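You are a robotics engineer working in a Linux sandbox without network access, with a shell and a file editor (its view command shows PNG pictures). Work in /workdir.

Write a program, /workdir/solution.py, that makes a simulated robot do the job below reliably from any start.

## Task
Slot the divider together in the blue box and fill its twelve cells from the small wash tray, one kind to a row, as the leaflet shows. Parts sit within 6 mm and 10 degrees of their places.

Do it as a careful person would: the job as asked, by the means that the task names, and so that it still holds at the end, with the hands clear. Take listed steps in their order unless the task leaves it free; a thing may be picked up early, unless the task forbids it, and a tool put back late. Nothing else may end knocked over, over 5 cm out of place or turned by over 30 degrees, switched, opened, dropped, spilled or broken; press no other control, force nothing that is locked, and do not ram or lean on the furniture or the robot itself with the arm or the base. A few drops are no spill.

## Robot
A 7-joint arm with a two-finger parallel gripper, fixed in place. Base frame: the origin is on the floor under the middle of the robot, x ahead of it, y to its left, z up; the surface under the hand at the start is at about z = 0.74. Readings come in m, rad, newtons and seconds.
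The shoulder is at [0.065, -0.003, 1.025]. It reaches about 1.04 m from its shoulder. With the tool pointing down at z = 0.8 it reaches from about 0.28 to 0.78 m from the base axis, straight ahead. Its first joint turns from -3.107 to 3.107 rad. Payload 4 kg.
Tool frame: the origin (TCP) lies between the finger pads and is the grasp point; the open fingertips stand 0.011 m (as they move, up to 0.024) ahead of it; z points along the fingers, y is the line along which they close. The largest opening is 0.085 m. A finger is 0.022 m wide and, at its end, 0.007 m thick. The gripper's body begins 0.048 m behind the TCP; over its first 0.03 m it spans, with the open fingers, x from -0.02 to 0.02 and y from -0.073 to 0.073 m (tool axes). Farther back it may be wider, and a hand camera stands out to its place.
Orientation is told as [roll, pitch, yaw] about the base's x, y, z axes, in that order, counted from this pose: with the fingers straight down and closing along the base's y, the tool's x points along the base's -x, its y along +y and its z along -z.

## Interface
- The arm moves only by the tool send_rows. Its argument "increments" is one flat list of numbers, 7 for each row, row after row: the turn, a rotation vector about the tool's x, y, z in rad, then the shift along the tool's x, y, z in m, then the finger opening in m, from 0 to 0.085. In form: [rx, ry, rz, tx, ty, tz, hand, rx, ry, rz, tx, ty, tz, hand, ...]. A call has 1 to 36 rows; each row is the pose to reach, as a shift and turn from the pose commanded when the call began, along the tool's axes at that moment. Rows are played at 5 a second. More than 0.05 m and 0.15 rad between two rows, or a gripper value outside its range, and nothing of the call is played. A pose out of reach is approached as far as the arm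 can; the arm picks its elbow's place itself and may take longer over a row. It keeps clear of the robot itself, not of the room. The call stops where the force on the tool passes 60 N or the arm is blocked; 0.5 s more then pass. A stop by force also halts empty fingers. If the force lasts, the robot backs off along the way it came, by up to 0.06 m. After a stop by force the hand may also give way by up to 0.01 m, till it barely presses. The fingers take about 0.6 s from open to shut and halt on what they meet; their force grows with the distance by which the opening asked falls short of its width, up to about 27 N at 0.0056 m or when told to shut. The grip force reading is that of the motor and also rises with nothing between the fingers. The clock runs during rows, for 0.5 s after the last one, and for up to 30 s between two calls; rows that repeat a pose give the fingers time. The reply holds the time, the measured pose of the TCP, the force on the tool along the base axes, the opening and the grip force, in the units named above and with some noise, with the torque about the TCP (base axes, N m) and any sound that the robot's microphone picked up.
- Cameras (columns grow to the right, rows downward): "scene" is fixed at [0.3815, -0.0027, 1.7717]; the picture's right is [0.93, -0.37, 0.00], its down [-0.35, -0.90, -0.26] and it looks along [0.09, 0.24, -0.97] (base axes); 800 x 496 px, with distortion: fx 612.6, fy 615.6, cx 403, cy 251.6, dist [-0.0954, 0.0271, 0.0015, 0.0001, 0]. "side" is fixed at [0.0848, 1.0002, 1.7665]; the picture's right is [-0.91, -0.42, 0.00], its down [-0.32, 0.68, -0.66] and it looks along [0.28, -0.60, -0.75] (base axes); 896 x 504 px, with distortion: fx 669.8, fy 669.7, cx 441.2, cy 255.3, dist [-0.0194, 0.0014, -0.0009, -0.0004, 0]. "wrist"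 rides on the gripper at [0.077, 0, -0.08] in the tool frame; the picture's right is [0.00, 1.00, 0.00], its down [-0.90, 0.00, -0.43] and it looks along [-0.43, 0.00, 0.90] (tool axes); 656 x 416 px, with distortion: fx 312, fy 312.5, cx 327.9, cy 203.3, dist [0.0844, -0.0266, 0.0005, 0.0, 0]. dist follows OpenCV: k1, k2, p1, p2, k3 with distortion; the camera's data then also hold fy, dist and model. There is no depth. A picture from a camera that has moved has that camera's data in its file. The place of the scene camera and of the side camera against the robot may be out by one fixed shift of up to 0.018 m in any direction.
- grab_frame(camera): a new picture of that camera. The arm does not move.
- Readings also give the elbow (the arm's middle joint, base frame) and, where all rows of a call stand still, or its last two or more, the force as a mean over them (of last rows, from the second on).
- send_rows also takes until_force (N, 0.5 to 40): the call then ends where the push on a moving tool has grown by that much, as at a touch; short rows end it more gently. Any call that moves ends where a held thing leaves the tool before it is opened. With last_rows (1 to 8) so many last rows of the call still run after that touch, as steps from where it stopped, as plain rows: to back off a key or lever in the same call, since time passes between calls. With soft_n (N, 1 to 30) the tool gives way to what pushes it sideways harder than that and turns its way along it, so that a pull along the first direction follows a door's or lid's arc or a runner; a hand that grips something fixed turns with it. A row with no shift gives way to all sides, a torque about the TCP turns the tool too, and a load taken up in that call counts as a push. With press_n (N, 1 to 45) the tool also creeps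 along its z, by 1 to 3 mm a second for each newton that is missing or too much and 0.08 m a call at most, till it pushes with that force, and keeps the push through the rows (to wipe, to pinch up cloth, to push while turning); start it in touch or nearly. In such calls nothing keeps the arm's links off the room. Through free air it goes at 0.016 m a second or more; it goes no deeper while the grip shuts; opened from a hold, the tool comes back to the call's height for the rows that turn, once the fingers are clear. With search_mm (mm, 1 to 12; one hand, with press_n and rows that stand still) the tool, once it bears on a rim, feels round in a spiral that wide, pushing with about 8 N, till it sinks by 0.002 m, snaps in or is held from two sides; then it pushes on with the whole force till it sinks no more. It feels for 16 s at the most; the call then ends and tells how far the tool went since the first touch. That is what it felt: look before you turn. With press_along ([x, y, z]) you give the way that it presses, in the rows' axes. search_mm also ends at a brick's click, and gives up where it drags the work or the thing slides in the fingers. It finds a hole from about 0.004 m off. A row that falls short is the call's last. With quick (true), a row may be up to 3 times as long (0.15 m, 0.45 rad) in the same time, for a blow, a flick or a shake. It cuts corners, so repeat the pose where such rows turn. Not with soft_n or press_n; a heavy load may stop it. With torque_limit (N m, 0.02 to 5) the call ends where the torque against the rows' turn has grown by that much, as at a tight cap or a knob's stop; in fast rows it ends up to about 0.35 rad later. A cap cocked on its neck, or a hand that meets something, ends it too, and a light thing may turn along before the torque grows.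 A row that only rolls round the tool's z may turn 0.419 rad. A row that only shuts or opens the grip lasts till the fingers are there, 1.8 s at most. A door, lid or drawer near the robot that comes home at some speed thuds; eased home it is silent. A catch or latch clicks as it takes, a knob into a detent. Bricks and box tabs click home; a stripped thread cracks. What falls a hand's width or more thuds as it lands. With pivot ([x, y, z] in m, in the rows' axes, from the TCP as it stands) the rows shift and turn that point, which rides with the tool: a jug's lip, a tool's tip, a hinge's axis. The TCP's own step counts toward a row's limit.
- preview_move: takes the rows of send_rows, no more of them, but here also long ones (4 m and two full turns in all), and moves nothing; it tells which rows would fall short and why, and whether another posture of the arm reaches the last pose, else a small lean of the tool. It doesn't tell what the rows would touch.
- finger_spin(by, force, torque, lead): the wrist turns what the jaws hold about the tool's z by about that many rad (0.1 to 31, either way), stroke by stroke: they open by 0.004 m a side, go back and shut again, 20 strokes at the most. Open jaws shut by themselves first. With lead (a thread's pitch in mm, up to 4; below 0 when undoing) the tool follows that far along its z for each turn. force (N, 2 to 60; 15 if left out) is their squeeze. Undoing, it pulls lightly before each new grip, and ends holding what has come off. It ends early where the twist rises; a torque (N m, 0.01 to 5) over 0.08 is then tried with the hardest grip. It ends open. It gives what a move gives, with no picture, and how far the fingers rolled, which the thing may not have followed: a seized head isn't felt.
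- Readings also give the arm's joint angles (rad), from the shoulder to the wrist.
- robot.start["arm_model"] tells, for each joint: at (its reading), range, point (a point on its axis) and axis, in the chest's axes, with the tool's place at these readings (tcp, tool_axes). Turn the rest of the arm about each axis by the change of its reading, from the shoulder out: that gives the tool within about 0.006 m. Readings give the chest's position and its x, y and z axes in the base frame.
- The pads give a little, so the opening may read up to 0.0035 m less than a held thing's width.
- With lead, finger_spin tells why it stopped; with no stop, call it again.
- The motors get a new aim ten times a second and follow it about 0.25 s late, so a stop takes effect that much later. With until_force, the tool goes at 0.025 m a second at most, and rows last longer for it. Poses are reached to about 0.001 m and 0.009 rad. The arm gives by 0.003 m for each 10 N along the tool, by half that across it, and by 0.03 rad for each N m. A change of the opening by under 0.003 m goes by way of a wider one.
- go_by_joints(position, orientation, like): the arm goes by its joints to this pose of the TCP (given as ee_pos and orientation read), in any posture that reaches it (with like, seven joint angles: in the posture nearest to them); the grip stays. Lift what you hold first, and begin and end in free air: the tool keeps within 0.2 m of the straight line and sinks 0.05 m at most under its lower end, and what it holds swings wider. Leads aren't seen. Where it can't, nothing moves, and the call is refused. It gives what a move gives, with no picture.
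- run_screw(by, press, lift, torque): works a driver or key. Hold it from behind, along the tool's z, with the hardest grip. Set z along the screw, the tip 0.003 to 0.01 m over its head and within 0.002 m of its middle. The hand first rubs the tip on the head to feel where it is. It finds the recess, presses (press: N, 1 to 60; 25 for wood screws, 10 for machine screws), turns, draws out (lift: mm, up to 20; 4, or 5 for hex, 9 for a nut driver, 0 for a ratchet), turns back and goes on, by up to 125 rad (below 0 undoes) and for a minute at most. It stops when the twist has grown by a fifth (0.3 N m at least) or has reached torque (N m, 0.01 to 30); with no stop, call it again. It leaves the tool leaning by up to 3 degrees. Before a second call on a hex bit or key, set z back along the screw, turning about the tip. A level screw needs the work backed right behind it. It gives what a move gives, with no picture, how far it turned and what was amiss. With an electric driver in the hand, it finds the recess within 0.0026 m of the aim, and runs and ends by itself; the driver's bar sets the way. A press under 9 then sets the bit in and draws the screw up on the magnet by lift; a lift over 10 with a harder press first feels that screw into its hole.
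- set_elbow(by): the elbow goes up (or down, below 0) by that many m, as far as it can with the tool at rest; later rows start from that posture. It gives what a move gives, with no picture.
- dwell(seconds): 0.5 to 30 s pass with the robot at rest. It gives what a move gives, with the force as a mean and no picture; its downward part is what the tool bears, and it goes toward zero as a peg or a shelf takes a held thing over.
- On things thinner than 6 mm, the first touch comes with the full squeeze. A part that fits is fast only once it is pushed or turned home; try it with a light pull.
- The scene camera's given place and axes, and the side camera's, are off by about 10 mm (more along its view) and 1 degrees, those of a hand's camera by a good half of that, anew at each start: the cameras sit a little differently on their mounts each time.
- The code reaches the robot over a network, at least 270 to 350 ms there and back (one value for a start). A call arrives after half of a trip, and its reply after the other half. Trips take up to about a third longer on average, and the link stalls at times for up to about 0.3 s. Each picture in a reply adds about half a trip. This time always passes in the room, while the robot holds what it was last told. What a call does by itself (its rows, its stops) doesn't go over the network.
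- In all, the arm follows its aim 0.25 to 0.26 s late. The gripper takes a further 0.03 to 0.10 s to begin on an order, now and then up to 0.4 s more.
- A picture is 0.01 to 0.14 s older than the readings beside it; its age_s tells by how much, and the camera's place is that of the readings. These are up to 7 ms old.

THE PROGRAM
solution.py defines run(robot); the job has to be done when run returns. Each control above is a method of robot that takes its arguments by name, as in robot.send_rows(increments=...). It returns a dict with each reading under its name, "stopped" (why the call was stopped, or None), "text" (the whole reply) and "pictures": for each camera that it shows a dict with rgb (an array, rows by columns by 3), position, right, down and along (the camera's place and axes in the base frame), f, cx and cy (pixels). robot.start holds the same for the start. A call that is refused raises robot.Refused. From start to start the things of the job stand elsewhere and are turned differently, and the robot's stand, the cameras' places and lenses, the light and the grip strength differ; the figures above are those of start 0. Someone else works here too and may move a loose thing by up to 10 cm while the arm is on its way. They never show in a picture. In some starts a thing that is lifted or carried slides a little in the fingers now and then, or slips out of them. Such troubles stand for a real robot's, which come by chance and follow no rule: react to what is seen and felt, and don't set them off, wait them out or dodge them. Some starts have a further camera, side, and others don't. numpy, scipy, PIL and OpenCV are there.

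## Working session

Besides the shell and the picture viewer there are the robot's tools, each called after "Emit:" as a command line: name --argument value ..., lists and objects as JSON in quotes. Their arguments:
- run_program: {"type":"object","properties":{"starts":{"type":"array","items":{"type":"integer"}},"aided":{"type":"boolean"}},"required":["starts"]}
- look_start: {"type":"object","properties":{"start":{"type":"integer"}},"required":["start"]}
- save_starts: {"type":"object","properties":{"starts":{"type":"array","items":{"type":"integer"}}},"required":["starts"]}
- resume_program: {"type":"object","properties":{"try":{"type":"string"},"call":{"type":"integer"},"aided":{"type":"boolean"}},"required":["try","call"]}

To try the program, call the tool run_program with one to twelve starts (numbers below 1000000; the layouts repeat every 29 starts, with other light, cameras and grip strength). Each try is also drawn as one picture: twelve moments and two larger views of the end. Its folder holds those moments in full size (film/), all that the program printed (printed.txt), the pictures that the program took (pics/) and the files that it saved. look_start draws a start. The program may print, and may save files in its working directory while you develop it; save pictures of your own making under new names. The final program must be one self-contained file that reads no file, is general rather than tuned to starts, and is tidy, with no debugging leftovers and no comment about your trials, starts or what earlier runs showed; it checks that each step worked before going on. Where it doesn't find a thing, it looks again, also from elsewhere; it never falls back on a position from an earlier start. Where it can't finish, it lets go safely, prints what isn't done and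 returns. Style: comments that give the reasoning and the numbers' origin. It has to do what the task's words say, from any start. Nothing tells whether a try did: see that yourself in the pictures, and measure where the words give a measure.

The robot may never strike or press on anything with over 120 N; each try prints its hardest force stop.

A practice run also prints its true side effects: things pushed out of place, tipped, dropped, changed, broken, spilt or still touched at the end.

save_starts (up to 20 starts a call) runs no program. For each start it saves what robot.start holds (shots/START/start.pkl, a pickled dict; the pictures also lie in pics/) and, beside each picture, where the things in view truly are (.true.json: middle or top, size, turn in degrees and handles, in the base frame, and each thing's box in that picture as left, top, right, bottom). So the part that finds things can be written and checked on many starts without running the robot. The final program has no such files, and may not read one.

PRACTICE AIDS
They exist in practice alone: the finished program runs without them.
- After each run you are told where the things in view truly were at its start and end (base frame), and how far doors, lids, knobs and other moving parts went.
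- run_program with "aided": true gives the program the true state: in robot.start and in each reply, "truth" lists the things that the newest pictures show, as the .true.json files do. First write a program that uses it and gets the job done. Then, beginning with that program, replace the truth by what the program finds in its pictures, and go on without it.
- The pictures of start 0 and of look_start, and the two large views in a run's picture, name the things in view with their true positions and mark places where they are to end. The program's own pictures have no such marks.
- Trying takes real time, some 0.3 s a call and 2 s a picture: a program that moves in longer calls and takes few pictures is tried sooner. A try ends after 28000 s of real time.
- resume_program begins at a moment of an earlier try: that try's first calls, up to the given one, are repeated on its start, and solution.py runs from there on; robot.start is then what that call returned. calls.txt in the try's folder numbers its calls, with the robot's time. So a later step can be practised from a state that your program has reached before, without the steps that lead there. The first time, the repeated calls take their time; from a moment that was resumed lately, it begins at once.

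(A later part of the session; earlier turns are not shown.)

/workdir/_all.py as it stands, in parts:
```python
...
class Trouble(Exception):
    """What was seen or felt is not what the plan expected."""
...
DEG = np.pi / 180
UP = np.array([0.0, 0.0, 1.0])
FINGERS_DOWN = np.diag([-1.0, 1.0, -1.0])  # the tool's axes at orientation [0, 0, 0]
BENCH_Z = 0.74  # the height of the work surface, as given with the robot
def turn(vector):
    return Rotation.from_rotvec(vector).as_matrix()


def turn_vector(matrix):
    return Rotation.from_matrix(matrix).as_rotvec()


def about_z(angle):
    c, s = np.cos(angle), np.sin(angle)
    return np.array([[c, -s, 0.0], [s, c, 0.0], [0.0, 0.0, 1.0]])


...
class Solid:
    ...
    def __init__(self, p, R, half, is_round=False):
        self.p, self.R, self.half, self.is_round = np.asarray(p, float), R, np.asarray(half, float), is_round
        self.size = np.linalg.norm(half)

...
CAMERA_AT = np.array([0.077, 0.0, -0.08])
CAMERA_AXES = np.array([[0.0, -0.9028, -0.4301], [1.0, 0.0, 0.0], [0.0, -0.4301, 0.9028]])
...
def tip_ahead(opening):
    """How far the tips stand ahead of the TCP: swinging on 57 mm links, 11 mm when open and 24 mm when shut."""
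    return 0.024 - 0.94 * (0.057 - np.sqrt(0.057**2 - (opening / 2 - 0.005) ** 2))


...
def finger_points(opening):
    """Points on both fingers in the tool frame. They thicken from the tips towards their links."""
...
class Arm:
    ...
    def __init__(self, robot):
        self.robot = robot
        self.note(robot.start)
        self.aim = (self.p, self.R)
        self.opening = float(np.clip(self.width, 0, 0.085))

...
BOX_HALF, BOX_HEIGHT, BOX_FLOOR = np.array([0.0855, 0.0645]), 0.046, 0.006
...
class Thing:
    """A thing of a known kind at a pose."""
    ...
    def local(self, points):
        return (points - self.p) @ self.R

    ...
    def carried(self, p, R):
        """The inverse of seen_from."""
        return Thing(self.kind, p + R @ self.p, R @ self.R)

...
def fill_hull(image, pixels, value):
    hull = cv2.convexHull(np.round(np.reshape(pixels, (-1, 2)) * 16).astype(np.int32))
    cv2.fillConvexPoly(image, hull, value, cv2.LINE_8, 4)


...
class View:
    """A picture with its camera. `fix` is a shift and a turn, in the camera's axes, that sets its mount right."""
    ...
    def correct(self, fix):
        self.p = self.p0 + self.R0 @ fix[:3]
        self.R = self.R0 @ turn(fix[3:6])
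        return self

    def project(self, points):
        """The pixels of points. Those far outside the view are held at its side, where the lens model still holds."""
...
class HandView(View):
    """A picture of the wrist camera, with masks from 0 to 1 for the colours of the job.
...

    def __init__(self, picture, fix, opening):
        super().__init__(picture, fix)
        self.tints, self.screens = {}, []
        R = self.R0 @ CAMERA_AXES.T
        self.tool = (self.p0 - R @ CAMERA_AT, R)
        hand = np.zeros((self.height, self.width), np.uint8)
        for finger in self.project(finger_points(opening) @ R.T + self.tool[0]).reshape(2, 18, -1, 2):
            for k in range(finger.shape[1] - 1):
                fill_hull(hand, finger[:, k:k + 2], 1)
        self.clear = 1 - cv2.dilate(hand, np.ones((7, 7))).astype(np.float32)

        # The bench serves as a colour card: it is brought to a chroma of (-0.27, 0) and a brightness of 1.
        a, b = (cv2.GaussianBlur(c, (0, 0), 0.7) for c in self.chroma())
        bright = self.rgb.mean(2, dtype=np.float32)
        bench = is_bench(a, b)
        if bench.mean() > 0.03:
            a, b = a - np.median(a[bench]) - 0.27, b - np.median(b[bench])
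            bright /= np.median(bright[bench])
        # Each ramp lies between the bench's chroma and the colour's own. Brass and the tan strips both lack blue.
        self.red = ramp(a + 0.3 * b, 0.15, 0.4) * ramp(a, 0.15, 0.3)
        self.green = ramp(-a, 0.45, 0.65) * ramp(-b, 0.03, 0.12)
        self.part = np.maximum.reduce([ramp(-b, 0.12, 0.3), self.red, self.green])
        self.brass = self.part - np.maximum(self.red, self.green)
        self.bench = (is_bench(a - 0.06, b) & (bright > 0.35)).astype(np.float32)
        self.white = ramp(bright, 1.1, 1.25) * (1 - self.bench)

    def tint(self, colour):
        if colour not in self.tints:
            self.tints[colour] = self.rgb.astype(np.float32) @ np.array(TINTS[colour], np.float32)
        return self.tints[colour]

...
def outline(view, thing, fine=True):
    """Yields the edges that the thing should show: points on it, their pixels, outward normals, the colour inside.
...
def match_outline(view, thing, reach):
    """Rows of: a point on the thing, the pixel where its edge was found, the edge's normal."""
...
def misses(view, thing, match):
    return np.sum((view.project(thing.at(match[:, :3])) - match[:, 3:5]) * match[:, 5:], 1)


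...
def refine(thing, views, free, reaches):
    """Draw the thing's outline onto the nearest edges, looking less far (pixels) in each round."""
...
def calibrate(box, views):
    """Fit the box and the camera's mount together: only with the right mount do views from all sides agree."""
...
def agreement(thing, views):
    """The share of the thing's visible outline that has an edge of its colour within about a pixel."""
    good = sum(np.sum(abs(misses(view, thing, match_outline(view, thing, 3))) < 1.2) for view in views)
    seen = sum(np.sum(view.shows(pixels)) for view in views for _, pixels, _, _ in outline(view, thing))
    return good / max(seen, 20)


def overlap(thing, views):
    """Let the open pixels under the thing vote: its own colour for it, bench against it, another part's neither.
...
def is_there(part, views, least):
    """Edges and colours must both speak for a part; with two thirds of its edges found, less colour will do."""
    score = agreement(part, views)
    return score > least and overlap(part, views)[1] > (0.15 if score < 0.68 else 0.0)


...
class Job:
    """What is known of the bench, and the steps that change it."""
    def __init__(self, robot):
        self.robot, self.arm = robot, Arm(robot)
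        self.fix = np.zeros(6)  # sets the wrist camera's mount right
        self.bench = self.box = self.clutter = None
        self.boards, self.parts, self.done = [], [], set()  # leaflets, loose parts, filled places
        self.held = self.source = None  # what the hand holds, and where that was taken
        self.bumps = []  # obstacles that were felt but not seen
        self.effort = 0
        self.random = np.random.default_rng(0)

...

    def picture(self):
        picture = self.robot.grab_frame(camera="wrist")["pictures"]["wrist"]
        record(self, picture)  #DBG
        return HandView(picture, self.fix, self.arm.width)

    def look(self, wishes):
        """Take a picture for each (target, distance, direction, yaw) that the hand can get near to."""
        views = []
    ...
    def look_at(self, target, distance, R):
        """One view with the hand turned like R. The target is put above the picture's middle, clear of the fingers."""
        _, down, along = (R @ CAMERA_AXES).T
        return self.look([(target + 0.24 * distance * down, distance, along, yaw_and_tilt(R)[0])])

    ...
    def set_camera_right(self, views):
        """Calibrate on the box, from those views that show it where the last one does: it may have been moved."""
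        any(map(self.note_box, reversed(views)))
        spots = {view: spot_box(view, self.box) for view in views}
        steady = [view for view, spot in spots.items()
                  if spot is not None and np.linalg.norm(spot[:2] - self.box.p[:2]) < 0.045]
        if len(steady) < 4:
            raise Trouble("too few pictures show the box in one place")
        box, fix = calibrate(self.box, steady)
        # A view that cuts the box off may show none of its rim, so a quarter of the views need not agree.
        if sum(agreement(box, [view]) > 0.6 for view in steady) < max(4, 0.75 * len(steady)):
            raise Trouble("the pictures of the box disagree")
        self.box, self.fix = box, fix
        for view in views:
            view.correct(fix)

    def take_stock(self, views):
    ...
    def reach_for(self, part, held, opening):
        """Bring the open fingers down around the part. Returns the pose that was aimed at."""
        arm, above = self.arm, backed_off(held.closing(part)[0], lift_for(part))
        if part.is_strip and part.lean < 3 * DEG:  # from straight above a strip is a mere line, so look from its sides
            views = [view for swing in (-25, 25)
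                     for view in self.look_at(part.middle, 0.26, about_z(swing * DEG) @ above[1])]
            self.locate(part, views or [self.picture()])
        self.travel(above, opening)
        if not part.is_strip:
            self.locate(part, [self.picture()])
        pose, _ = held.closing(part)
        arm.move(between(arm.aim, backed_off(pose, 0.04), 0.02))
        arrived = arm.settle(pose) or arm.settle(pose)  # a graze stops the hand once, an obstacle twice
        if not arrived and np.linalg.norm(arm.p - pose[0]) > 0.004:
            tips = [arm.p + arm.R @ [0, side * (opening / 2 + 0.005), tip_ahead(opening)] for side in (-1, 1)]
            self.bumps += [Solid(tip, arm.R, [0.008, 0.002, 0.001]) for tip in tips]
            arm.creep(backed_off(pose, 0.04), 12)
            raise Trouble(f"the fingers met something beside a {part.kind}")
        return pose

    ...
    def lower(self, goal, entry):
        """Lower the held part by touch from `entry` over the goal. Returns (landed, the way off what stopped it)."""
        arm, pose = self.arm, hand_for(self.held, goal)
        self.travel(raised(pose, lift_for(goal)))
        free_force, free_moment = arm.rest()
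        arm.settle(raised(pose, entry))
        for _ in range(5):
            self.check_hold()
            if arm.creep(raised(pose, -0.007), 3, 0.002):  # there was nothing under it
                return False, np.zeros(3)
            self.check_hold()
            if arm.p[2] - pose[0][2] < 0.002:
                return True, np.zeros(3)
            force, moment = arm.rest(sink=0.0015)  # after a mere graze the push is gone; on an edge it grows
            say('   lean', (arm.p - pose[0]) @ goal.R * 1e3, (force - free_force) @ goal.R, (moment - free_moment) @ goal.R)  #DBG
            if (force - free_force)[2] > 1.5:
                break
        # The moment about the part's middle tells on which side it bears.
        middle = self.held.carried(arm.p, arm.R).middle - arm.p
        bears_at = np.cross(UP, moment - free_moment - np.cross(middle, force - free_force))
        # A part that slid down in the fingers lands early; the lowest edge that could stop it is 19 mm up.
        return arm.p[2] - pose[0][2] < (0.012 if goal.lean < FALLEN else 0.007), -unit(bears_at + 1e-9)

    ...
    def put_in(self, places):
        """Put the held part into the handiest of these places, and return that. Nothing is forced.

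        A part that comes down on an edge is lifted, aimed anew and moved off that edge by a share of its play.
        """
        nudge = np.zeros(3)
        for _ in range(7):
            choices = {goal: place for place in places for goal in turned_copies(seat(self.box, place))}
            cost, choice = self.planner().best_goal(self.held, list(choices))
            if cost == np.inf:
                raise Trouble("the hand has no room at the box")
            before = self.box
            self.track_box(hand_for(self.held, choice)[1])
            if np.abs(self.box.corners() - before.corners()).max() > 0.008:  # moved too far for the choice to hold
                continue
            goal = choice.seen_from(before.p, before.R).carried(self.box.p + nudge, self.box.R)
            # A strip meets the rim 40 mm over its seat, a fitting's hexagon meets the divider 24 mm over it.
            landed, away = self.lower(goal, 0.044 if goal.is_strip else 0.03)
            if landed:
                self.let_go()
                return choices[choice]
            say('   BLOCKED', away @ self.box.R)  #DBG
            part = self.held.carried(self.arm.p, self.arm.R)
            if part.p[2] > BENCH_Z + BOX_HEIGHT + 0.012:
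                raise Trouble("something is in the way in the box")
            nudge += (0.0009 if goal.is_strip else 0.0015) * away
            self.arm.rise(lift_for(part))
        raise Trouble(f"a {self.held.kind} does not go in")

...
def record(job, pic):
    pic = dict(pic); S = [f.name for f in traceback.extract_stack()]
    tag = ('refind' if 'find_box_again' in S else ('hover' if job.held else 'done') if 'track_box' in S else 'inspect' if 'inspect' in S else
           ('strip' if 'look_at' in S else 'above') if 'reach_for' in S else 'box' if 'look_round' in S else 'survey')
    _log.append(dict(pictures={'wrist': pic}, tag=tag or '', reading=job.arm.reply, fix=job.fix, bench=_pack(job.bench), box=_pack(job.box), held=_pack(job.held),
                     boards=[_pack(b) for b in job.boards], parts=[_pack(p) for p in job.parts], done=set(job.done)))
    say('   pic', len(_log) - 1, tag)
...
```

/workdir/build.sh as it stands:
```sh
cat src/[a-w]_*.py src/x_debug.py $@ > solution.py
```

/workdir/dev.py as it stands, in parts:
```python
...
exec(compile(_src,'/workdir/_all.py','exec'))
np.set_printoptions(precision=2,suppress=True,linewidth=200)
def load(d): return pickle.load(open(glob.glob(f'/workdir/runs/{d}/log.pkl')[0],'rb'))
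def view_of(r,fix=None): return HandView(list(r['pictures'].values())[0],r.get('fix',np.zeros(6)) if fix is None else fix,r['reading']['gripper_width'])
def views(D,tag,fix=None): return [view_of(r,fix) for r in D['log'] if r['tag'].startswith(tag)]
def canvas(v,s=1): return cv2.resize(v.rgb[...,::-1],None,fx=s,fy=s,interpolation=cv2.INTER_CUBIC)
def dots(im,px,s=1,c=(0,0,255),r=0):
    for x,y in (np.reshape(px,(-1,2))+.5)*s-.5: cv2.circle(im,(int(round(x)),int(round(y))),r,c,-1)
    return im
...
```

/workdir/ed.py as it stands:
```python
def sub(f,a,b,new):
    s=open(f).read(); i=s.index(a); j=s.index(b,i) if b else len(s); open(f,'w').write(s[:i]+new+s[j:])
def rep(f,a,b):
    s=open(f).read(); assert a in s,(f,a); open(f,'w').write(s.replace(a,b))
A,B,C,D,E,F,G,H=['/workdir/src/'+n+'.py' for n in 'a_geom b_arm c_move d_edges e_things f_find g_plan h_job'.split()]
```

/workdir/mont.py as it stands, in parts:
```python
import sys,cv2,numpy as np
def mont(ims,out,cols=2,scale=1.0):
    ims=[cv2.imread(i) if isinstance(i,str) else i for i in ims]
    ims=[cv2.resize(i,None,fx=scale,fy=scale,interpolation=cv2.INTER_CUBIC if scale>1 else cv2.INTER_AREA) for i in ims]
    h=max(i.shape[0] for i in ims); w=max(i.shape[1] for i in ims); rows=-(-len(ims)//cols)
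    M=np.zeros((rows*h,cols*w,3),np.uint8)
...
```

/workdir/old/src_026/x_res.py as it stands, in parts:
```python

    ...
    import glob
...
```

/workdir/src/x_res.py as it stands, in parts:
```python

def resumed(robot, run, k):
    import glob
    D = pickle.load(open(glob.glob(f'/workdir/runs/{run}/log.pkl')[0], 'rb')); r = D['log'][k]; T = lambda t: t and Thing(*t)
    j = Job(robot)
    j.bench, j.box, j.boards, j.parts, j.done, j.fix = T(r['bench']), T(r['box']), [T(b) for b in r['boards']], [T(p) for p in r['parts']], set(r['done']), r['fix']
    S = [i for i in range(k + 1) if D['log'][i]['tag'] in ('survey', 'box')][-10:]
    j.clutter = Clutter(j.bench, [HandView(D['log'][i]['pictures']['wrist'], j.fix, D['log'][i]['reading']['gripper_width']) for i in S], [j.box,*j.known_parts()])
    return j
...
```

```bash
cd /workdir && cut -c1-330 runs/035_start2006/out.txt; echo; cut -c1-200 runs/036_start2006/out.txt | head -60
```

```text
T [{'name': 'long divider strip', 'centre': [0.679, 0.382, 0.771], 'size': [0.163, 0.003, 0.038], 'yaw': -75.0, 'tilt': 0, 'foot_top_z': [0.752, 0.79]}, {'name': 'long divider strip', 'centre': [0.485, 0.098, 0.908], 'size': [0.163, 0.003, 0.038], 'yaw': -114.0, 'tilt': 0, 'foot_top_z': [0.889, 0.927]}]
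   play 2  t 94.8 err [ 0.65  0.41 -1.04] [ 0.83  0.71 -3.64] z 0.929 F [-0.4  0.   0.4] w 0.003 
   pic 0 hover
   hold [ 0.14 -0.14  0.03] 0.966 T[0.5 0.1 0.3] -0.4 tilt 0 T[0.4 0.2 0.3] -0.4 tilt 0
   box [-0.44  0.01  0.  ] -0.077 0.986 T[0.1 0.2 0. ] -0.2 tilt 0
   play 4  t 97.1 err [0.27 0.33 0.5 ] [ 0.83  0.71 -2.3 ] z 0.865 F [ 0.4 -0.5  0. ] w 0.003 
   play 4  t 98.7 err [0.27 0.13 0.7 ] [ 0.83  0.71 -2.3 ] z 0.865 F [-1.6  0.6  0. ] w 0.003 
   play 7 {'until_force': 4.0} t 101.0 err [-0.13 -0.87 -2.4 ] [ 0.83  0.71 -2.3 ] z 0.83 F [ 0.9 -0.9  0.2] w 0.003 
   play 1 {'until_force': 4.0} t 102.0 err [0.17 0.23 0.5 ] [ 0.83  0.71 -2.3 ] z 0.833 F [-0.2  0.7  0.2] w 0.003 
   play 26 {'until_force': 3} t 107.9 err [ 0.27 -0.87  6.6 ] [ 0.83  0.71 -2.3 ] z 0.788 F [0.4 0.4 0.2] w 0.003 stopped in row 25: the force on the tool changed b
   play 4  t 109.7 err [ 0.   0.  -0.1] [0. 0. 0.] z 0.788 F [ 0.  -1.  -0.4] w 0.011 
   play 5 {'until_force': 12} t 111.7 err [0.3 0.1 0.8] [ 0.  0. -0.] z 0.809 F [0.  0.1 0.4] w 0.011 
   play 4  t 113.4 err [0.2  0.   1.56] [ 0.  0. -0.] z 0.866 F [ 0.7 -0.3  0.2] w 0.011 
   play 3  t 114.8 err [-0.1  -0.64  2.72] [-0.83 -1.82 -4.09] z 0.94 F [ 0.  -0.1 -0.1] w 0.011 
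   pic 1 done
   box [0.52 0.13 0.  ] -0.136 0.986 T[-0.   0.7  0. ] -0.3 tilt 0
   seated? ('long strip', 0, -0.021, 0) [ 0.12 -0.16  0.  ] -0.018 0.872 T[-0.3  0.3  0. ] -0.3 tilt 0
RESULT 1
cpu 0.56

T [{'name': 'long divider strip', 'centre': [0.679, 0.382, 0.771], 'size': [0.163, 0.003, 0.038], 'yaw': -75.0, 'tilt': 0, 'foot_top_z': [0.752, 0.79]}, {'name': 'long divider strip', 'centre': [0.485
   play 2  t 152.3 err [0.25 0.31 0.06] [ 3.76  4.79 -2.77] z 0.93 F [-0.4  0.   0.4] w 0.003 
   pic 0 hover
   hold [-1.39 -0.32 -0.24] 0.802 T[0.  0.  0.5] -0.4 tilt 10 T[-0.8 -1.1  0.5] -0.4 tilt 10
   box [-0.96 -1.31  0.  ] -0.95 0.991 T[0.1 0.2 0. ] -0.0 tilt 0
   play 4  t 154.5 err [-1.56  1.68  1.1 ] [ 3.14 -1.47 -1.24] z 0.866 F [-0.4  0.4  0.1] w 0.003 
   play 4  t 156.3 err [-1.56  1.58  1.2 ] [ 3.97  0.31 -0.89] z 0.866 F [-0.5 -0.3 -0.4] w 0.003 
   play 7 {'until_force': 4.0} t 158.6 err [-0.86  0.78  1.3 ] [ 3.97  0.31 -0.89] z 0.834 F [-0.1  0.7 -0.2] w 0.003 
   play 1 {'until_force': 4.0} t 159.6 err [-0.26 -0.22  0.5 ] [ 3.97  0.31 -0.89] z 0.833 F [ 0.2 -0.6 -0.3] w 0.003 
   play 26 {'until_force': 3} t 162.8 err [ 1.24 -0.02 31.6 ] [ 5.79 -0.54 -2.89] z 0.813 F [-0.7  0.4  0.8] w 0.003 stopped in row 12: the force on the tool changed b
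   play 4  t 164.5 err [ 0.  -0.1  1.3] [ 0.9  -0.43  0.  ] z 0.813 F [0.1 2.9 1.2] w 0.003 
   lean [-0.42  1.17 24.4 ] [-2.4  -1.03  1.89] [-0.02  0.08 -0.03]
   BLOCKED [ 0.99  0.11 -0.  ]
   play 4  t 166.1 err [-1.   -2.5   1.79] [-2.65 -0.93  1.64] z 0.866 F [ 1.1  0.7 -0.3] w 0.003 
   play 4  t 167.8 err [-1.94  0.43  1.26] [-2.85  4.6  -2.72] z 0.931 F [ 0.  -0.1 -0.1] w 0.003 
   pic 1 hover
   hold [-0.01 -0.01 -0.  ] 0.81 T[-1.1 -1.1 -0.7] -0.3 tilt 10 T[-1.1 -1.1 -0.7] -0.3 tilt 10
   box [ 0.38 -0.23  0.  ] 0.094 0.946 T[-0.3  0.9  0. ] 0.1 tilt 0
   play 4  t 170.0 err [-3.7   0.92  0.9 ] [-4.03 -0.29 -5.22] z 0.865 F [ 0.  -1.6 -1. ] w 0.003 
   play 4  t 171.7 err [-3.7   0.82  1.1 ] [-4.03 -0.29 -5.22] z 0.866 F [ 0.9 -0.1  0.2] w 0.003 
   play 7 {'until_force': 4.0} t 173.9 err [-1.7   0.52  0.5 ] [-4.03 -0.29 -5.22] z 0.833 F [ 0.   0.3 -0.2] w 0.003 
   play 1 {'until_force': 4.0} t 175.0 err [ 0.4  -0.18 -0.2 ] [-4.03 -0.29 -5.22] z 0.832 F [-0.1  0.3  0. ] w 0.003 
   play 26 {'until_force': 3} t 178.4 err [ 0.5  -1.08 31.  ] [-3.2   1.5  -4.87] z 0.812 F [0.4 0.4 0. ] w 0.003 stopped in row 13: the force on the tool changed b
   play 4  t 180.0 err [ 0.  -0.3  0.6] [ 2.71 -1.28  1.  ] z 0.812 F [-0.8 -0.9  1.4] w 0.003 
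   lean [ 1.04  1.04 23.1 ] [0.84 0.29 1.31] [-0.01  0.12 -0.03]
   play 15 {'until_force': 3} t 181.4 err [ 0.4  -1.38 30.1 ] [-1.39  0.65 -3.87] z 0.812 F [-0.5 -0.5  0.8] w 0.003 stopped in row 3: the force on the tool changed by
   play 4  t 183.0 err [0.  0.  1.2] [ 0.07 -2.21 -0.35] z 0.811 F [-2.1 -3.4  3.4] w 0.003 
   lean [ 1.09  0.95 22.8 ] [ 2.85 -0.54  3.87] [0.02 0.15 0.01]
   BLOCKED [ 0.99 -0.14 -0.  ]
   play 4  t 184.6 err [ 0.3   0.   -0.75] [-1.81  0.85  0.  ] z 0.863 F [-0.1 -0.6  0.5] w 0.003 
   play 4  t 186.3 err [1.06 0.01 0.26] [-1.55  5.06  2.82] z 0.93 F [ 0.2 -0.4  0.7] w 0.003 
   pic 2 hover
   hold [ 0.17 -0.01  0.03] 0.786 T[-0.9 -0.6 -0.4] 0.1 tilt 11 T[-0.8 -0.5 -0.4] 0.1 tilt 11
   box [-0.1  0.2  0. ] 0.033 0.981 T[-0.1  1.   0. ] 0.1 tilt 0
   play 4  t 188.6 err [ 0.24  1.94 -1.7 ] [-1.55  5.06  2.24] z 0.863 F [-0.7  0.1 -0.4] w 0.003 
   play 4  t 190.2 err [ 0.44  1.74 -1.4 ] [-1.55  5.06  2.24] z 0.863 F [0.  0.  0.3] w 0.003 
   play 7 {'until_force': 4.0} t 192.5 err [ 0.74  0.24 -0.6 ] [-2.38  3.27  1.89] z 0.832 F [ 0.1  0.3 -0.5] w 0.003 
   play 1 {'until_force': 4.0} t 193.6 err [-0.56  0.44  0.6 ] [-2.38  3.27  1.89] z 0.833 F [0.1 0.3 0. ] w 0.003 
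   play 1 {'until_force': 4.0} t 194.6 err [-0.46 -0.46 -0.7 ] [0.27 4.22 2.24] z 0.832 F [ 0.5 -0.5  0.1] w 0.003 
   play 26 {'until_force': 3} t 198.1 err [ 0.24 -0.06 29.9 ] [2.08 3.38 3.25] z 0.811 F [-0.4 -1.   0. ] w 0.003 stopped in row 13: the force on the tool changed b
   play 4  t 199.8 err [0.  0.  1.4] [-0.82 -1.79  0.65] z 0.811 F [-0.8 -0.2  2.6] w 0.003 
   lean [-0.05  0.25 22.8 ] [0.31 0.23 2.05] [0.04 0.12 0.02]
   BLOCKED [ 0.95 -0.3  -0.  ]
   play 4  t 201.4 err [-0.1  -0.9  -0.04] [-1.82  0.84  0.  ] z 0.863 F [-0.8 -0.4 -0.4] w 0.003 
   play 4  t 203.1 err [-0.39 -0.68  1.86] [-4.03 -0.3   2.21] z 0.932 F [ 0.   0.2 -0.7] w 0.003 
   pic 3 hover
   hold [ 0.01 -0.01  0.  ] 0.786 T[-1.4 -0.2  0.2] 0.1 tilt 11 T[-1.4 -0.2  0.2] 0.1 tilt 11
   box [0.63 0.02 0.  ] 0.262 0.937 T[-0.3  0.4  0. ] 0.4 tilt 0
   play 4  t 205.4 err [-1.66  0.48  0.8 ] [-4.03 -0.32 -1.37] z 0.865 F [0.9 0.1 0.3] w 0.003 
   play 4  t 207.0 err [-1.66  0.28  1.  ] [-4.03 -0.32 -1.37] z 0.866 F [ 0.2 -0.5 -0.9] w 0.003 
   play 7 {'until_force': 4.0} t 209.3 err [ 0.34 -1.22  0.4 ] [-4.03 -0.31 -2.37] z 0.833 F [ 0.5  0.1 -0.5] w 0.003 
   play 1 {'until_force': 4.0} t 210.4 err [-0.16  0.08 -0.3 ] [-4.03 -0.32 -1.37] z 0.832 F [-0.1  0.2 -0.5] w 0.003 
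   play 26 {'until_force': 3} t 213.9 err [-0.76  1.68 29.8 ] [-2.21 -1.15  0.63] z 0.811 F [0.  0.3 0.9] w 0.003 stopped in row 13: the force on the tool changed b
   play 4  t 215.6 err [0.1 0.  1.3] [ 0.91 -0.42 -0.  ] z 0.811 F [-0.9  0.3  3.7] w 0.003 
   lean [-1.25 -1.3  22.6 ] [ 0.89 -0.74  3.91] [-0.02  0.08  0.09]
   BLOCKED [ 1.    0.09 -0.  ]
   play 4  t 217.2 err [ 0.8   0.   -0.25] [-1.82  0.83 -2.  ] z 0.863 F [0.  0.1 0.4] w 0.003 
   play 4  t 218.8 err [0.83 0.7  0.26] [-4.03 -0.32 -1.37] z 0.93 F [ 0.  -0.8  0.4] w 0.003 
   pic 4 hover
   hold [-0.01 -0.01 -0.  ] 0.786 T[-0.5 -0.6 -0.6] 0.1 tilt 11 T[-0.5 -0.6 -0.6] 0.1 tilt 11
```

```bash
cd /workdir && cat > t70.py <<'E'
import glob,re,numpy as np
for f in sorted(glob.glob('runs/0[23]*/out.txt')):
    kind='';s=''
    for l in open(f):
        if l.startswith('=='):
            if 'z' in s: print(f[5:-8],kind.split()[1],s)
            kind=l; s=''
        if 'strip' in kind:
            if l.startswith('   lean'):
                a=[[float(x) for x in g.split()] for g in re.findall(r'\[(.*?)\]',l)]
                s+=f' z{a[0][2]:.0f}/F{a[1][2]:.1f}/M{a[2][1]:.2f}'
            if 'BLOCKED' in l: s+=' B'
            if l.startswith('   hold') and 'tilt' in l: s+=' t'+l.split()[-1]
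E
python t70.py; cat > t71.py <<'E'
from dev import *
def tilt_fit(v,held):
    part=held.carried(*v.tool); along,across=part.R[:,0],v.tool[1][:,1]
    pad=v.tool[0]+v.tool[1]@[0,0,tip_ahead(.003)-.008]
    free=np.c_[[0.001*along,0.0003*across,0.1*np.cross(across,part.middle-pad)],[0*across,0*across,0.1*across]]
    fit=refine(part,[v],free,(7,3))
    return turn_vector(fit.R@part.R.T)@across/DEG,(fit.middle-part.middle)@along*1e3,agreement(fit,[v])
for d in ['036_start2006','035_start2006']+[x[5:] for x in sorted(glob.glob('runs/02[2346]*')+glob.glob('runs/032*'))]:
    D=load(d); out=[]
    M=np.mean([(np.array(r['pictures']['wrist']['position'])-r['reading']['ee_pos'])@Rotation.from_euler('xyz',r['reading']['orientation']).as_matrix()@FINGERS_DOWN for r in D['log']],0)
    CAMERA_AT[:]=M
    for r in D['log']:
        if r['tag']=='hover' and 'strip' in r['held'][0]:
            v=view_of(r); h=Thing(*r['held']); c=h.carried(*v.tool).middle
            T=r['reading'].get('truth') or []
            t=min(T,key=lambda t:np.linalg.norm(t['centre']-c),default=None)
            a=tilt_fit(v,h); out.append(f"{r['held'][0][0]}{a[0]:.1f}({t and t['tilt']})"+(f"a{a[2]:.2f}" if a[2]<.9 else ''))
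    print(d,' '.join(out))
E
./py t71.py
```

```text
022_start18 long  t0 z38/F3.2/M0.25 B t0 z38/F2.5/M-0.11 B t1
022_start18 long  t0 z38/F0.1/M-0.01 z3/F3.6/M-0.03
022_start18 short  t1 z3/F3.6/M-0.19
022_start20 long  t0 z36/F0.3/M-0.03
023_start19 long  t0 z37/F0.1/M0.08
023_start19 short  t0 z38/F1.8/M-0.11 B t0
023_start22 long  t0 z38/F2.0/M-0.09 B t1
023_start22 long  t1 z36/F2.3/M-0.16 B t1
023_start23 long  t0 z37/F0.4/M0.02
023_start23 long  t0 z38/F1.5/M-0.07 z36/F1.5/M-0.10 B t1
023_start24 long  t0 z38/F2.0/M-0.03 B t0
023_start24 short  t0 z36/F-0.1/M0.02
023_start25 short  t0 z38/F1.9/M0.12 B t0
023_start26 long  t0 z33/F1.4/M0.08
023_start26 short  t0 z37/F-0.1/M-0.00
024_start21 short  t0 z37/F0.3/M-0.02
024_start21 short  t0 z35/F-0.0/M-0.04
024_start27 long  z0/F-1.2/M-0.03
024_start27 long  t0 z38/F0.1/M-0.02 z2/F2.4/M0.03
024_start27 long  t0 z2/F2.7/M-0.04
024_start27 short  t0 z37/F0.4/M0.01
024_start27 short  t0 z38/F0.1/M-0.04
024_start28 long  t0 z37/F2.8/M0.15 B t0 z36/F0.0/M0.02
024_start9 long  t0 z38/F2.2/M0.10 B t0
024_start9 short  t0 z38/F1.7/M0.05 B t0
026_start13 long  t0 z2/F2.7/M0.03
026_start13 long  t1 z5/F2.1/M0.16
026_start16 long  t0 z37/F0.4/M0.01
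026_start16 short  t0 z38/F1.6/M0.04 B t0 z38/F3.1/M-0.17 B t0
026_start18 long  t0 z38/F2.7/M0.16 B t0
026_start18 short  t0 z36/F-0.1/M-0.03
026_start20 long  t0 z38/F2.0/M0.06 B t0 z36/F0.6/M-0.10
026_start20 long  t0 z37/F0.7/M-0.01
026_start20 short  t0 z3/F1.9/M-0.12
026_start27 long  t0 z31/F0.0/M-0.01
026_start27 short  t0 z38/F1.6/M0.02 B t0
026_start9 long  t0 z4/F2.8/M0.02
026_start9 long  t0 z38/F0.3/M-0.05 z37/F0.1/M-0.01
026_start9 short  t1 z35/F0.2/M-0.04
027_start31 long  t0 z38/F1.2/M0.08 z36/F0.1/M-0.02
027_start31 short  z2/F0.8/M-0.01
027_start31 short  t0 z2/F2.2/M-0.03
027_start31 short  z3/F0.7/M-0.07
027_start39 long  t0 z36/F0.7/M0.00
027_start39 long  t0 z38/F1.6/M0.13 B t0
027_start39 short  t0 z37/F0.2/M0.02
027_start44 long  t1 z40/F1.8/M-0.12 B t0
027_start53 long  t0 z32/F-0.1/M0.01
027_start53 short  t0 z39/F3.1/M-0.08 B t0 z39/F0.5/M0.04 z36/F-0.1/M0.06
027_start53 short  z3/F0.3/M-0.01
027_start53 short  t0 z36/F1.9/M-0.12 B t0
032_start2002 long  t0 z39/F2.1/M0.11 B t0 z39/F1.8/M0.03 B t0 z37/F0.1/M0.01
032_start2002 long  t0 t0 z39/F1.9/M0.09 B t0 z37/F-0.1/M-0.05
032_start2002 short  t0 z39/F2.7/M0.05 B t0 z37/F0.0/M-0.01
032_start2002 short  t1 z38/F3.1/M0.11 B t0 z38/F2.7/M0.13 B t0
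032_start2002 short  t0 z38/F2.6/M0.06 B t0 z39/F1.4/M0.11 z36/F0.3/M0.01
032_start2005 short  t0 z36/F-0.2/M-0.04
032_start2006 short  t0 z37/F0.1/M-0.05 z32/F0.5/M-0.04
032_start2008 long  t0 z3/F2.1/M0.15
032_start2008 long  t0 z37/F0.4/M0.01 z32/F0.2/M0.01
032_start2008 short  t0 z38/F2.5/M-0.06 B t0
036_start2006 l10.3(10) l10.4(10) l11.2(11) l11.3(11) l11.4(11) l16.6(14) l17.5(15)a0.90
035_start2006 l1.6(0)
022_start16 l0.3(0) l4.9(0) l4.5(0) s2.8(0) s3.6(0) s0.3(0)
022_start18 l-0.1(0)a0.90 l-0.2(0)a0.90 l-0.3(1)a0.89 l-0.2(0)a0.87 s4.0(0) s-0.6(1) s6.0(0) s7.6(0) s9.9(0)a0.88
022_start19 l1.8(0)
022_start20 l1.0(0) l1.7(1) s16.6(2)a0.41 s8.5(0)a0.87 s0.3(0)a0.87 s-1.0(1)a0.87
023_start19 l0.3(0) l0.2(0) s1.3(0) s1.8(0) s1.3(0) s1.3(0)a0.65
023_start21 l-0.0(0) l1.0(0) s3.8(0) s3.3(0) s4.8(0)
023_start22 l0.9(0) l-0.1(1) l6.3(1)a0.80 l8.0(1)a0.76 s0.3(0) s0.4(0) s0.8(0)
023_start23 l-0.4(0) l-0.3(0) l-1.8(1) s5.3(0) s4.1(0) s5.2(0)
023_start24 l-0.8(0) l12.8(0)a0.72 l-0.8(0) s1.1(1) s0.2(0) s-0.3(0)
023_start25 l-0.1(0) l0.9(0) s4.0(0)a0.85 s0.0(0)a0.66 s-0.0(0)a0.61 s-0.2(0)a0.55
023_start26 l0.5(0) l3.9(0) s2.7(0) s3.3(0) s4.5(0)
024_start21 l-0.0(0) l1.7(0) s2.7(0) s3.1(0) s5.3(0)
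024_start27 l-1.7(0) l-3.0(0)a0.89 s3.6(0) s1.0(0) s2.7(0)
024_start28 l0.1(0) l0.0(0) l-1.8(0) s-0.6(0) s0.2(0) s-0.3(0)a0.66
024_start9 l1.9(0) l1.1(0) l1.0(0) s-0.1(0) s-0.2(0) s0.8(0) s0.6(0)a0.69
026_start13 l-2.1(0) l0.2(1) s3.2(0) s12.4(0)a0.82 s5.8(0)a0.59
026_start16 l1.8(0) l3.8(0) s3.9(0) s-0.1(0) s-0.1(0) s1.3(0)a0.79 s2.6(0)a0.66
026_start18 l-1.0(0) l1.9(0) l1.3(0) s1.2(0) s-0.6(0) s5.5(0)
026_start20 l0.4(0) l-0.0(0) l0.6(0) s5.1(0) s7.9(0)a0.86 s3.1(0)a0.89
026_start27 l-1.6(0) l-0.2(0) s0.7(0) s1.7(0) s0.4(0) s3.6(0)
026_start9 l-0.0(0) l2.2(0) s-0.4(1) s1.0(0) s-0.3(0)a0.71
032_start2002 l1.5(0) l0.9(0) l0.9(0) l2.2(0) l2.0(0) l1.9(0) s0.8(0) s6.2(0)a0.84 s0.7(1) s5.9(0)a0.88 s5.9(0)a0.87 s0.5(0)a0.61 s-0.3(0)a0.62
032_start2005 l2.4(0) l4.0(0) s3.3(0) s2.9(0) s5.6(0)
032_start2006 l0.3(0) l-1.8(0) s0.4(0) s0.6(0) s0.4(0)a0.64
032_start2008 l-2.4(0) l4.3(0) s5.4(0)a0.89 s4.5(0) s10.6(0)a0.83 s19.6(0)a0.66
```

```bash
cd /workdir && cat > e7.py <<'E'
from ed import *
rep(H,'''            if (force - free_force)[2] > 1.5:
                break
        # The moment about the part's middle tells on which side it bears.
        middle = self.held.carried(arm.p, arm.R).middle - arm.p
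        bears_at = np.cross(UP, moment - free_moment - np.cross(middle, force - free_force))
''','''            force, moment = force - free_force, moment - free_moment
            # At about 0.1 N m a part begins to turn in the pads, which at a strip's end takes little more than 1 N.
            if force[2] > (0.7 if np.linalg.norm(moment) > 0.07 else 1.5):
                break
        # The moment about the part's middle tells on which side it bears.
        middle = self.held.carried(arm.p, arm.R).middle - arm.p
        bears_at = np.cross(UP, moment - np.cross(middle, force))
''')
rep(H,'''            if part.p[2] > BENCH_Z + BOX_HEIGHT + 0.012:
                raise Trouble("something is in the way in the box")
''','''            over_rim = part.p[2] - BENCH_Z - BOX_HEIGHT
            if over_rim > 0.012:
                raise Trouble("something is in the way in the box")
            if over_rim < -0.012 and part.is_strip:  # it is in its slots but askew, which only a new grip can mend
                raise Trouble(f"a {part.kind} wedges in the box")
''')
rep(H,'''            views = [view for swing in (-25, 25)
                     for view in self.look_at(part.middle, 0.26, about_z(swing * DEG) @ above[1])]
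''','''            views = [view for roll in (-14, 14)
                     for view in self.look_at(part.middle, 0.26, turn(roll * DEG * part.R[:, 0]) @ above[1])]
''')
rep(E,'''    """Edges and colours must both speak for a part; with two thirds of its edges found, less colour will do."""
    score = agreement(part, views)
    return score > least and overlap(part, views)[1] > (0.15 if score < 0.68 else 0.0)
''','''    """Edges and colours must both speak for a part.

    With two thirds of its edges found, less colour will do, and least for a strip: seen on edge, it is mostly blur.
    """
    score = agreement(part, views)
    return score > least and overlap(part, views)[1] > (0.15 if score < 0.68 else -0.25 * part.is_strip)
''')
rep(H,'''        self.fix = np.zeros(6)  # sets the wrist camera's mount right
''','''        self.fix = np.zeros(6)  # sets the wrist camera's mount right
        self.mounts = []  # that camera's given place in the tool frame, once for each picture
''')
rep(H,'''    def picture(self):
        picture = self.robot.grab_frame(camera="wrist")["pictures"]["wrist"]
        record(self, picture)  #DBG
        return HandView(picture, self.fix, self.arm.width)
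''','''    def picture(self):
        """A view from here. The camera's given place on the hand is averaged over the noise of the arm's readings."""
        picture = self.robot.grab_frame(camera="wrist")["pictures"]["wrist"]
        record(self, picture)  #DBG
        self.mounts.append((picture["position"] - self.arm.p) @ self.arm.R)
        return HandView(picture, self.fix, np.median(self.mounts, axis=0), self.arm.width)
''')
rep(H,'''        box, fix = calibrate(self.box, steady)
''','''        box, fix = calibrate(self.box, steady)
        for view in views:
            view.correct(fix).mask_fingers()
''')
rep(H,'''        self.box, self.fix = box, fix
        for view in views:
            view.correct(fix)
''','''        self.box, self.fix = box, fix
''')
sub(D,'''    def __init__(self, picture, fix, opening):''','''        # The bench serves as a colour card''','''    def __init__(self, picture, fix, mount, opening):
        super().__init__(picture, fix)
        self.tints, self.screens = {}, []
        R = self.R0 @ CAMERA_AXES.T
        self.tool, self.opening = (self.p0 - R @ mount, R), opening
        self.mask_fingers()

''')
rep(D,'''    def tint(self, colour):
''','''    def mask_fingers(self):
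        p, R = self.tool
        hand = np.zeros((self.height, self.width), np.uint8)
        for finger in self.project(finger_points(self.opening) @ R.T + p).reshape(2, 18, -1, 2):
            for k in range(finger.shape[1] - 1):
                fill_hull(hand, finger[:, k:k + 2], 1)
        self.clear = 1 - cv2.dilate(hand, np.ones((7, 7))).astype(np.float32)

    def tint(self, colour):
''')
rep('/workdir/dev.py',"np.set_printoptions(precision=2,suppress=True,linewidth=200)","np.set_printoptions(precision=2,suppress=True,linewidth=200)\nMOUNT=np.array([.07695,0,-.08075])")
rep('/workdir/dev.py',"if fix is None else fix,r['reading']","if fix is None else fix,MOUNT,r['reading']")
rep('/workdir/src/x_res.py',"j.fix, D['log'][i]","j.fix, CAMERA_AT, D['log'][i]")
E
./py e7.py && grep -n "HandView(" reg.py; grep -n "CAMERA_AT" src/[a-w]*.py; sh build.sh; cat > t72.py <<'E'
from dev import *
import os
from PIL import Image
from multiprocessing import Pool
def pic(f):
    j=json.load(open(f[:-4]+'.json')); j['rgb']=np.array(Image.open(f).convert('RGB')); return j
def cal(P,mount):
    V=[HandView(p,np.zeros(6),mount,0.01) for p in P]
    j=Job.__new__(Job); j.done=set(); j.box=None
    if not any(map(j.note_box,reversed(V[:10]))): raise Trouble('not in sight')
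    j.set_camera_right(V); return j,V
def one(d):
    F=sorted(glob.glob(f'{d}/pics/*_wrist.png'))[1:14]; P=[pic(f) for f in F]
    mount=np.array([.0738,0,-.0742]) if '2002' in d else MOUNT
    j,V=cal(P,mount); rng=np.random.default_rng(int(d[-4:])); out=[f"{d} {j.fix*1e3} {np.array([agreement(j.box,[v]) for v in V[10:]])}"]
    for k in range(5):
        e=rng.choice([-1,1],6)*[.008,.008,.022,.018,.018,.018]
        Q=[]
        for p,v in zip(P,V):
            R0=v.R@turn(-e[3:]); q=dict(p); q['position']=v.p-R0@e[:3]; q['right'],q['down'],q['along']=R0.T; Q.append(q)
        m=(Q[0]['position']-V[0].tool[0])@(View(Q[0]).R0@CAMERA_AXES.T)
        try: i,W=cal(Q,m); out.append(f"  {np.abs(i.fix-e)[:3].max()*1e3:.1f}/{np.abs(i.fix-e)[3:].max()*1e3:.1f}")
        except Trouble as t: out.append(f"  FAIL {t} {e*1e3}")
    return ''.join(out)
with Pool(2) as p:
    for r in p.imap(one,sorted(glob.glob('runs/031_*'))): print(r)
E
./py t72.py
```

```text
src/b_arm.py:11:CAMERA_AT = np.array([0.077, 0.0, -0.08])
src/b_arm.py:88:    return target - distance * direction - R @ CAMERA_AT, R
runs/031_start2001 [-2.56  4.14 -7.43 -7.37 -6.4   9.04] [0.96 0.97 0.97]  0.9/2.4  1.8/2.6  0.2/0.6  0.5/1.1  FAIL too few pictures show the box in one place [  8.  -8. -22.  18. -18. -18.]
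runs/031_start2002 [ -3.68   5.64 -19.59  -4.85  -3.42   0.02] [0.95 0.62 0.92]  0.3/0.8  0.4/1.2  0.8/1.9  0.7/1.6  1.5/2.7
runs/031_start2003 [ 2.59 -0.09  3.23 -5.43  1.69  0.9 ] [0.96 0.95 0.98]  0.3/0.8  0.7/1.3  0.2/0.8  FAIL the pictures of the box disagree [ -8.   8.  22. -18. -18. -18.]  0.3/0.8
runs/031_start2004 [-1.45  3.46 -2.76 -1.03 10.87  2.34] [0.97 0.97 0.96]  0.8/1.8  0.5/2.3  0.5/2.3  0.4/1.2  0.1/0.4
runs/031_start2005 [-2.31 -1.64 -7.83  1.4   4.22  1.06] [0.95 0.97 0.96]  0.1/0.3  1.8/3.2  1.4/2.8  1.0/2.4  FAIL the pictures of the box disagree [  8.   8. -22.  18.  18.  18.]
runs/031_start2006 [ 3.06  0.98 -7.41  2.85 -8.41 -6.18] [0.98 0.96 0.97]  0.0/0.2  0.5/1.3  0.5/1.3  0.1/0.2  0.8/1.9
runs/031_start2007 [ 5.86 -6.96  2.32  9.29 -6.47 -2.85] [0.98 0.97 0.98]  1.0/2.2  1.0/2.2  1.0/2.2  FAIL the pictures of the box disagree [ -8.  -8. -22.  18. -18. -18.]  0.2/0.6
runs/031_start2008 [-1.17  2.26  4.08 -1.08 -1.59 -0.25] [0.97 0.96 0.97]  0.0/0.1  1.1/2.4  1.2/2.4  0.3/1.1  0.6/1.9
runs/031_start2009 [ 3.89 -7.23 -3.63  7.49 -3.14 -4.08] [0.98 0.96 0.95]  0.1/0.3  0.7/1.2  0.2/0.6  1.1/2.4  1.2/2.5
runs/031_start2010 [ 3.59  9.18 -8.02  3.71  9.63  1.35] [0.97 0.97 0.97]  FAIL too few pictures show the box in one place [  8.  -8.  22.  18.  18. -18.]  1.0/4.0  0.4/1.6  1.5/3.3  1.5/3.0
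```

```bash
cd /workdir && cat > t73.py <<'E'
from dev import *
import os
from PIL import Image
def pic(f):
    j=json.load(open(f[:-4]+'.json')); j['rgb']=np.array(Image.open(f).convert('RGB')); return j
ims=[]
for d in ['031_start2002','032_start2002','024_start27','014_start2','027_start53','031_start2001']:
    F=sorted(glob.glob(f'runs/{d}/pics/*_wrist.png'))[1:14]
    mount=np.array([.0738,0,-.0742]) if '2002' in d else MOUNT
    V=[HandView(pic(f),np.zeros(6),mount,0.01) for f in F]
    j=Job.__new__(Job); j.done=set(); j.box=None
    any(map(j.note_box,reversed(V[:10]))); j.set_camera_right(V)
    print(d)
    for v in V[10:]:
        m=match_outline(v,j.box,5); e=misses(v,j.box,m); s=[]
        for ax in (0,1):
            for sg in (-1,1):
                k=abs(m[:,ax]-sg*BOX_HALF[ax])<1e-5; s.append(f"{k.sum():3d}:{np.median(e[k]) if k.any() else 0:5.2f}")
        print('  ',*s,'eye',j.box.local(v.p)*1e3)
    if len(ims)<2 and d[:3]!='032':
        im=canvas(V[11],2.5)
        for _,px,_,_ in outline(V[11],j.box): dots(im,px,2.5,(0,0,255),1)
        ims.append(im[:900,300:1300])
cv2.imwrite('v/t.png',np.hstack(ims))
E
./py t73.py
```

```text
031_start2002
    61: 0.72  46:-0.47   0: 0.00   6:-0.40 eye [ -12.37 -106.22  245.78]
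     6:-1.12  78: 2.92  64: 0.16  72:-0.07 eye [ 79.82 -10.64 226.76]
    58:-0.34  56: 0.38  35:-1.11   0: 0.00 eye [-27.62  96.15 300.26]
032_start2002
    46:-0.43  61: 0.52   6:-0.59   0: 0.00 eye [ 12.21 106.15 245.53]
    78: 2.91   5:-1.19  71:-0.03  65:-0.01 eye [-79.67  11.04 226.94]
    55: 0.25  57:-0.26   0: 0.00  36:-1.02 eye [ 27.92 -96.9  300.01]
024_start27
    13:-1.13   0: 0.00  83: 0.10  63: 0.05 eye [ 97.61 -21.98 220.79]
    62: 2.44  62:-0.12  41:-0.04   0: 0.00 eye [ 13.79  71.39 201.03]
     0: 0.00  16:-0.11  83:-0.08  80:-0.06 eye [-96.16 -20.41 274.68]
014_start2
    14:-0.19   0: 0.00  85: 0.07  56: 0.12 eye [ 86.46 -15.08 230.49]
    57: 1.24  61: 0.07  16:-0.30   0: 0.00 eye [ 11.31  80.15 212.66]
     0: 0.00  14:-0.54  79:-0.12  65:-0.11 eye [-101.68   -3.8   285.89]
027_start53
    25:-0.15  77: 0.00  88: 0.03  59: 0.07 eye [ 76.27 -36.43 222.16]
    59: 1.17  65: 0.08  33:-0.10   0: 0.00 eye [ 15.16  76.38 205.04]
     0: 0.00  11:-0.49  74:-0.10  77:-0.04 eye [-113.13    8.06  277.34]
031_start2001
    24:-0.18   0: 0.00  89: 0.04  47:-0.01 eye [ 90.83 -47.04 239.68]
    41: 0.37  67: 0.01  27:-0.66   0: 0.00 eye [ 45.18  76.12 221.07]
     0: 0.00  15:-0.12  68:-0.01  80: 0.01 eye [-96.85  25.65 294.47]
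```

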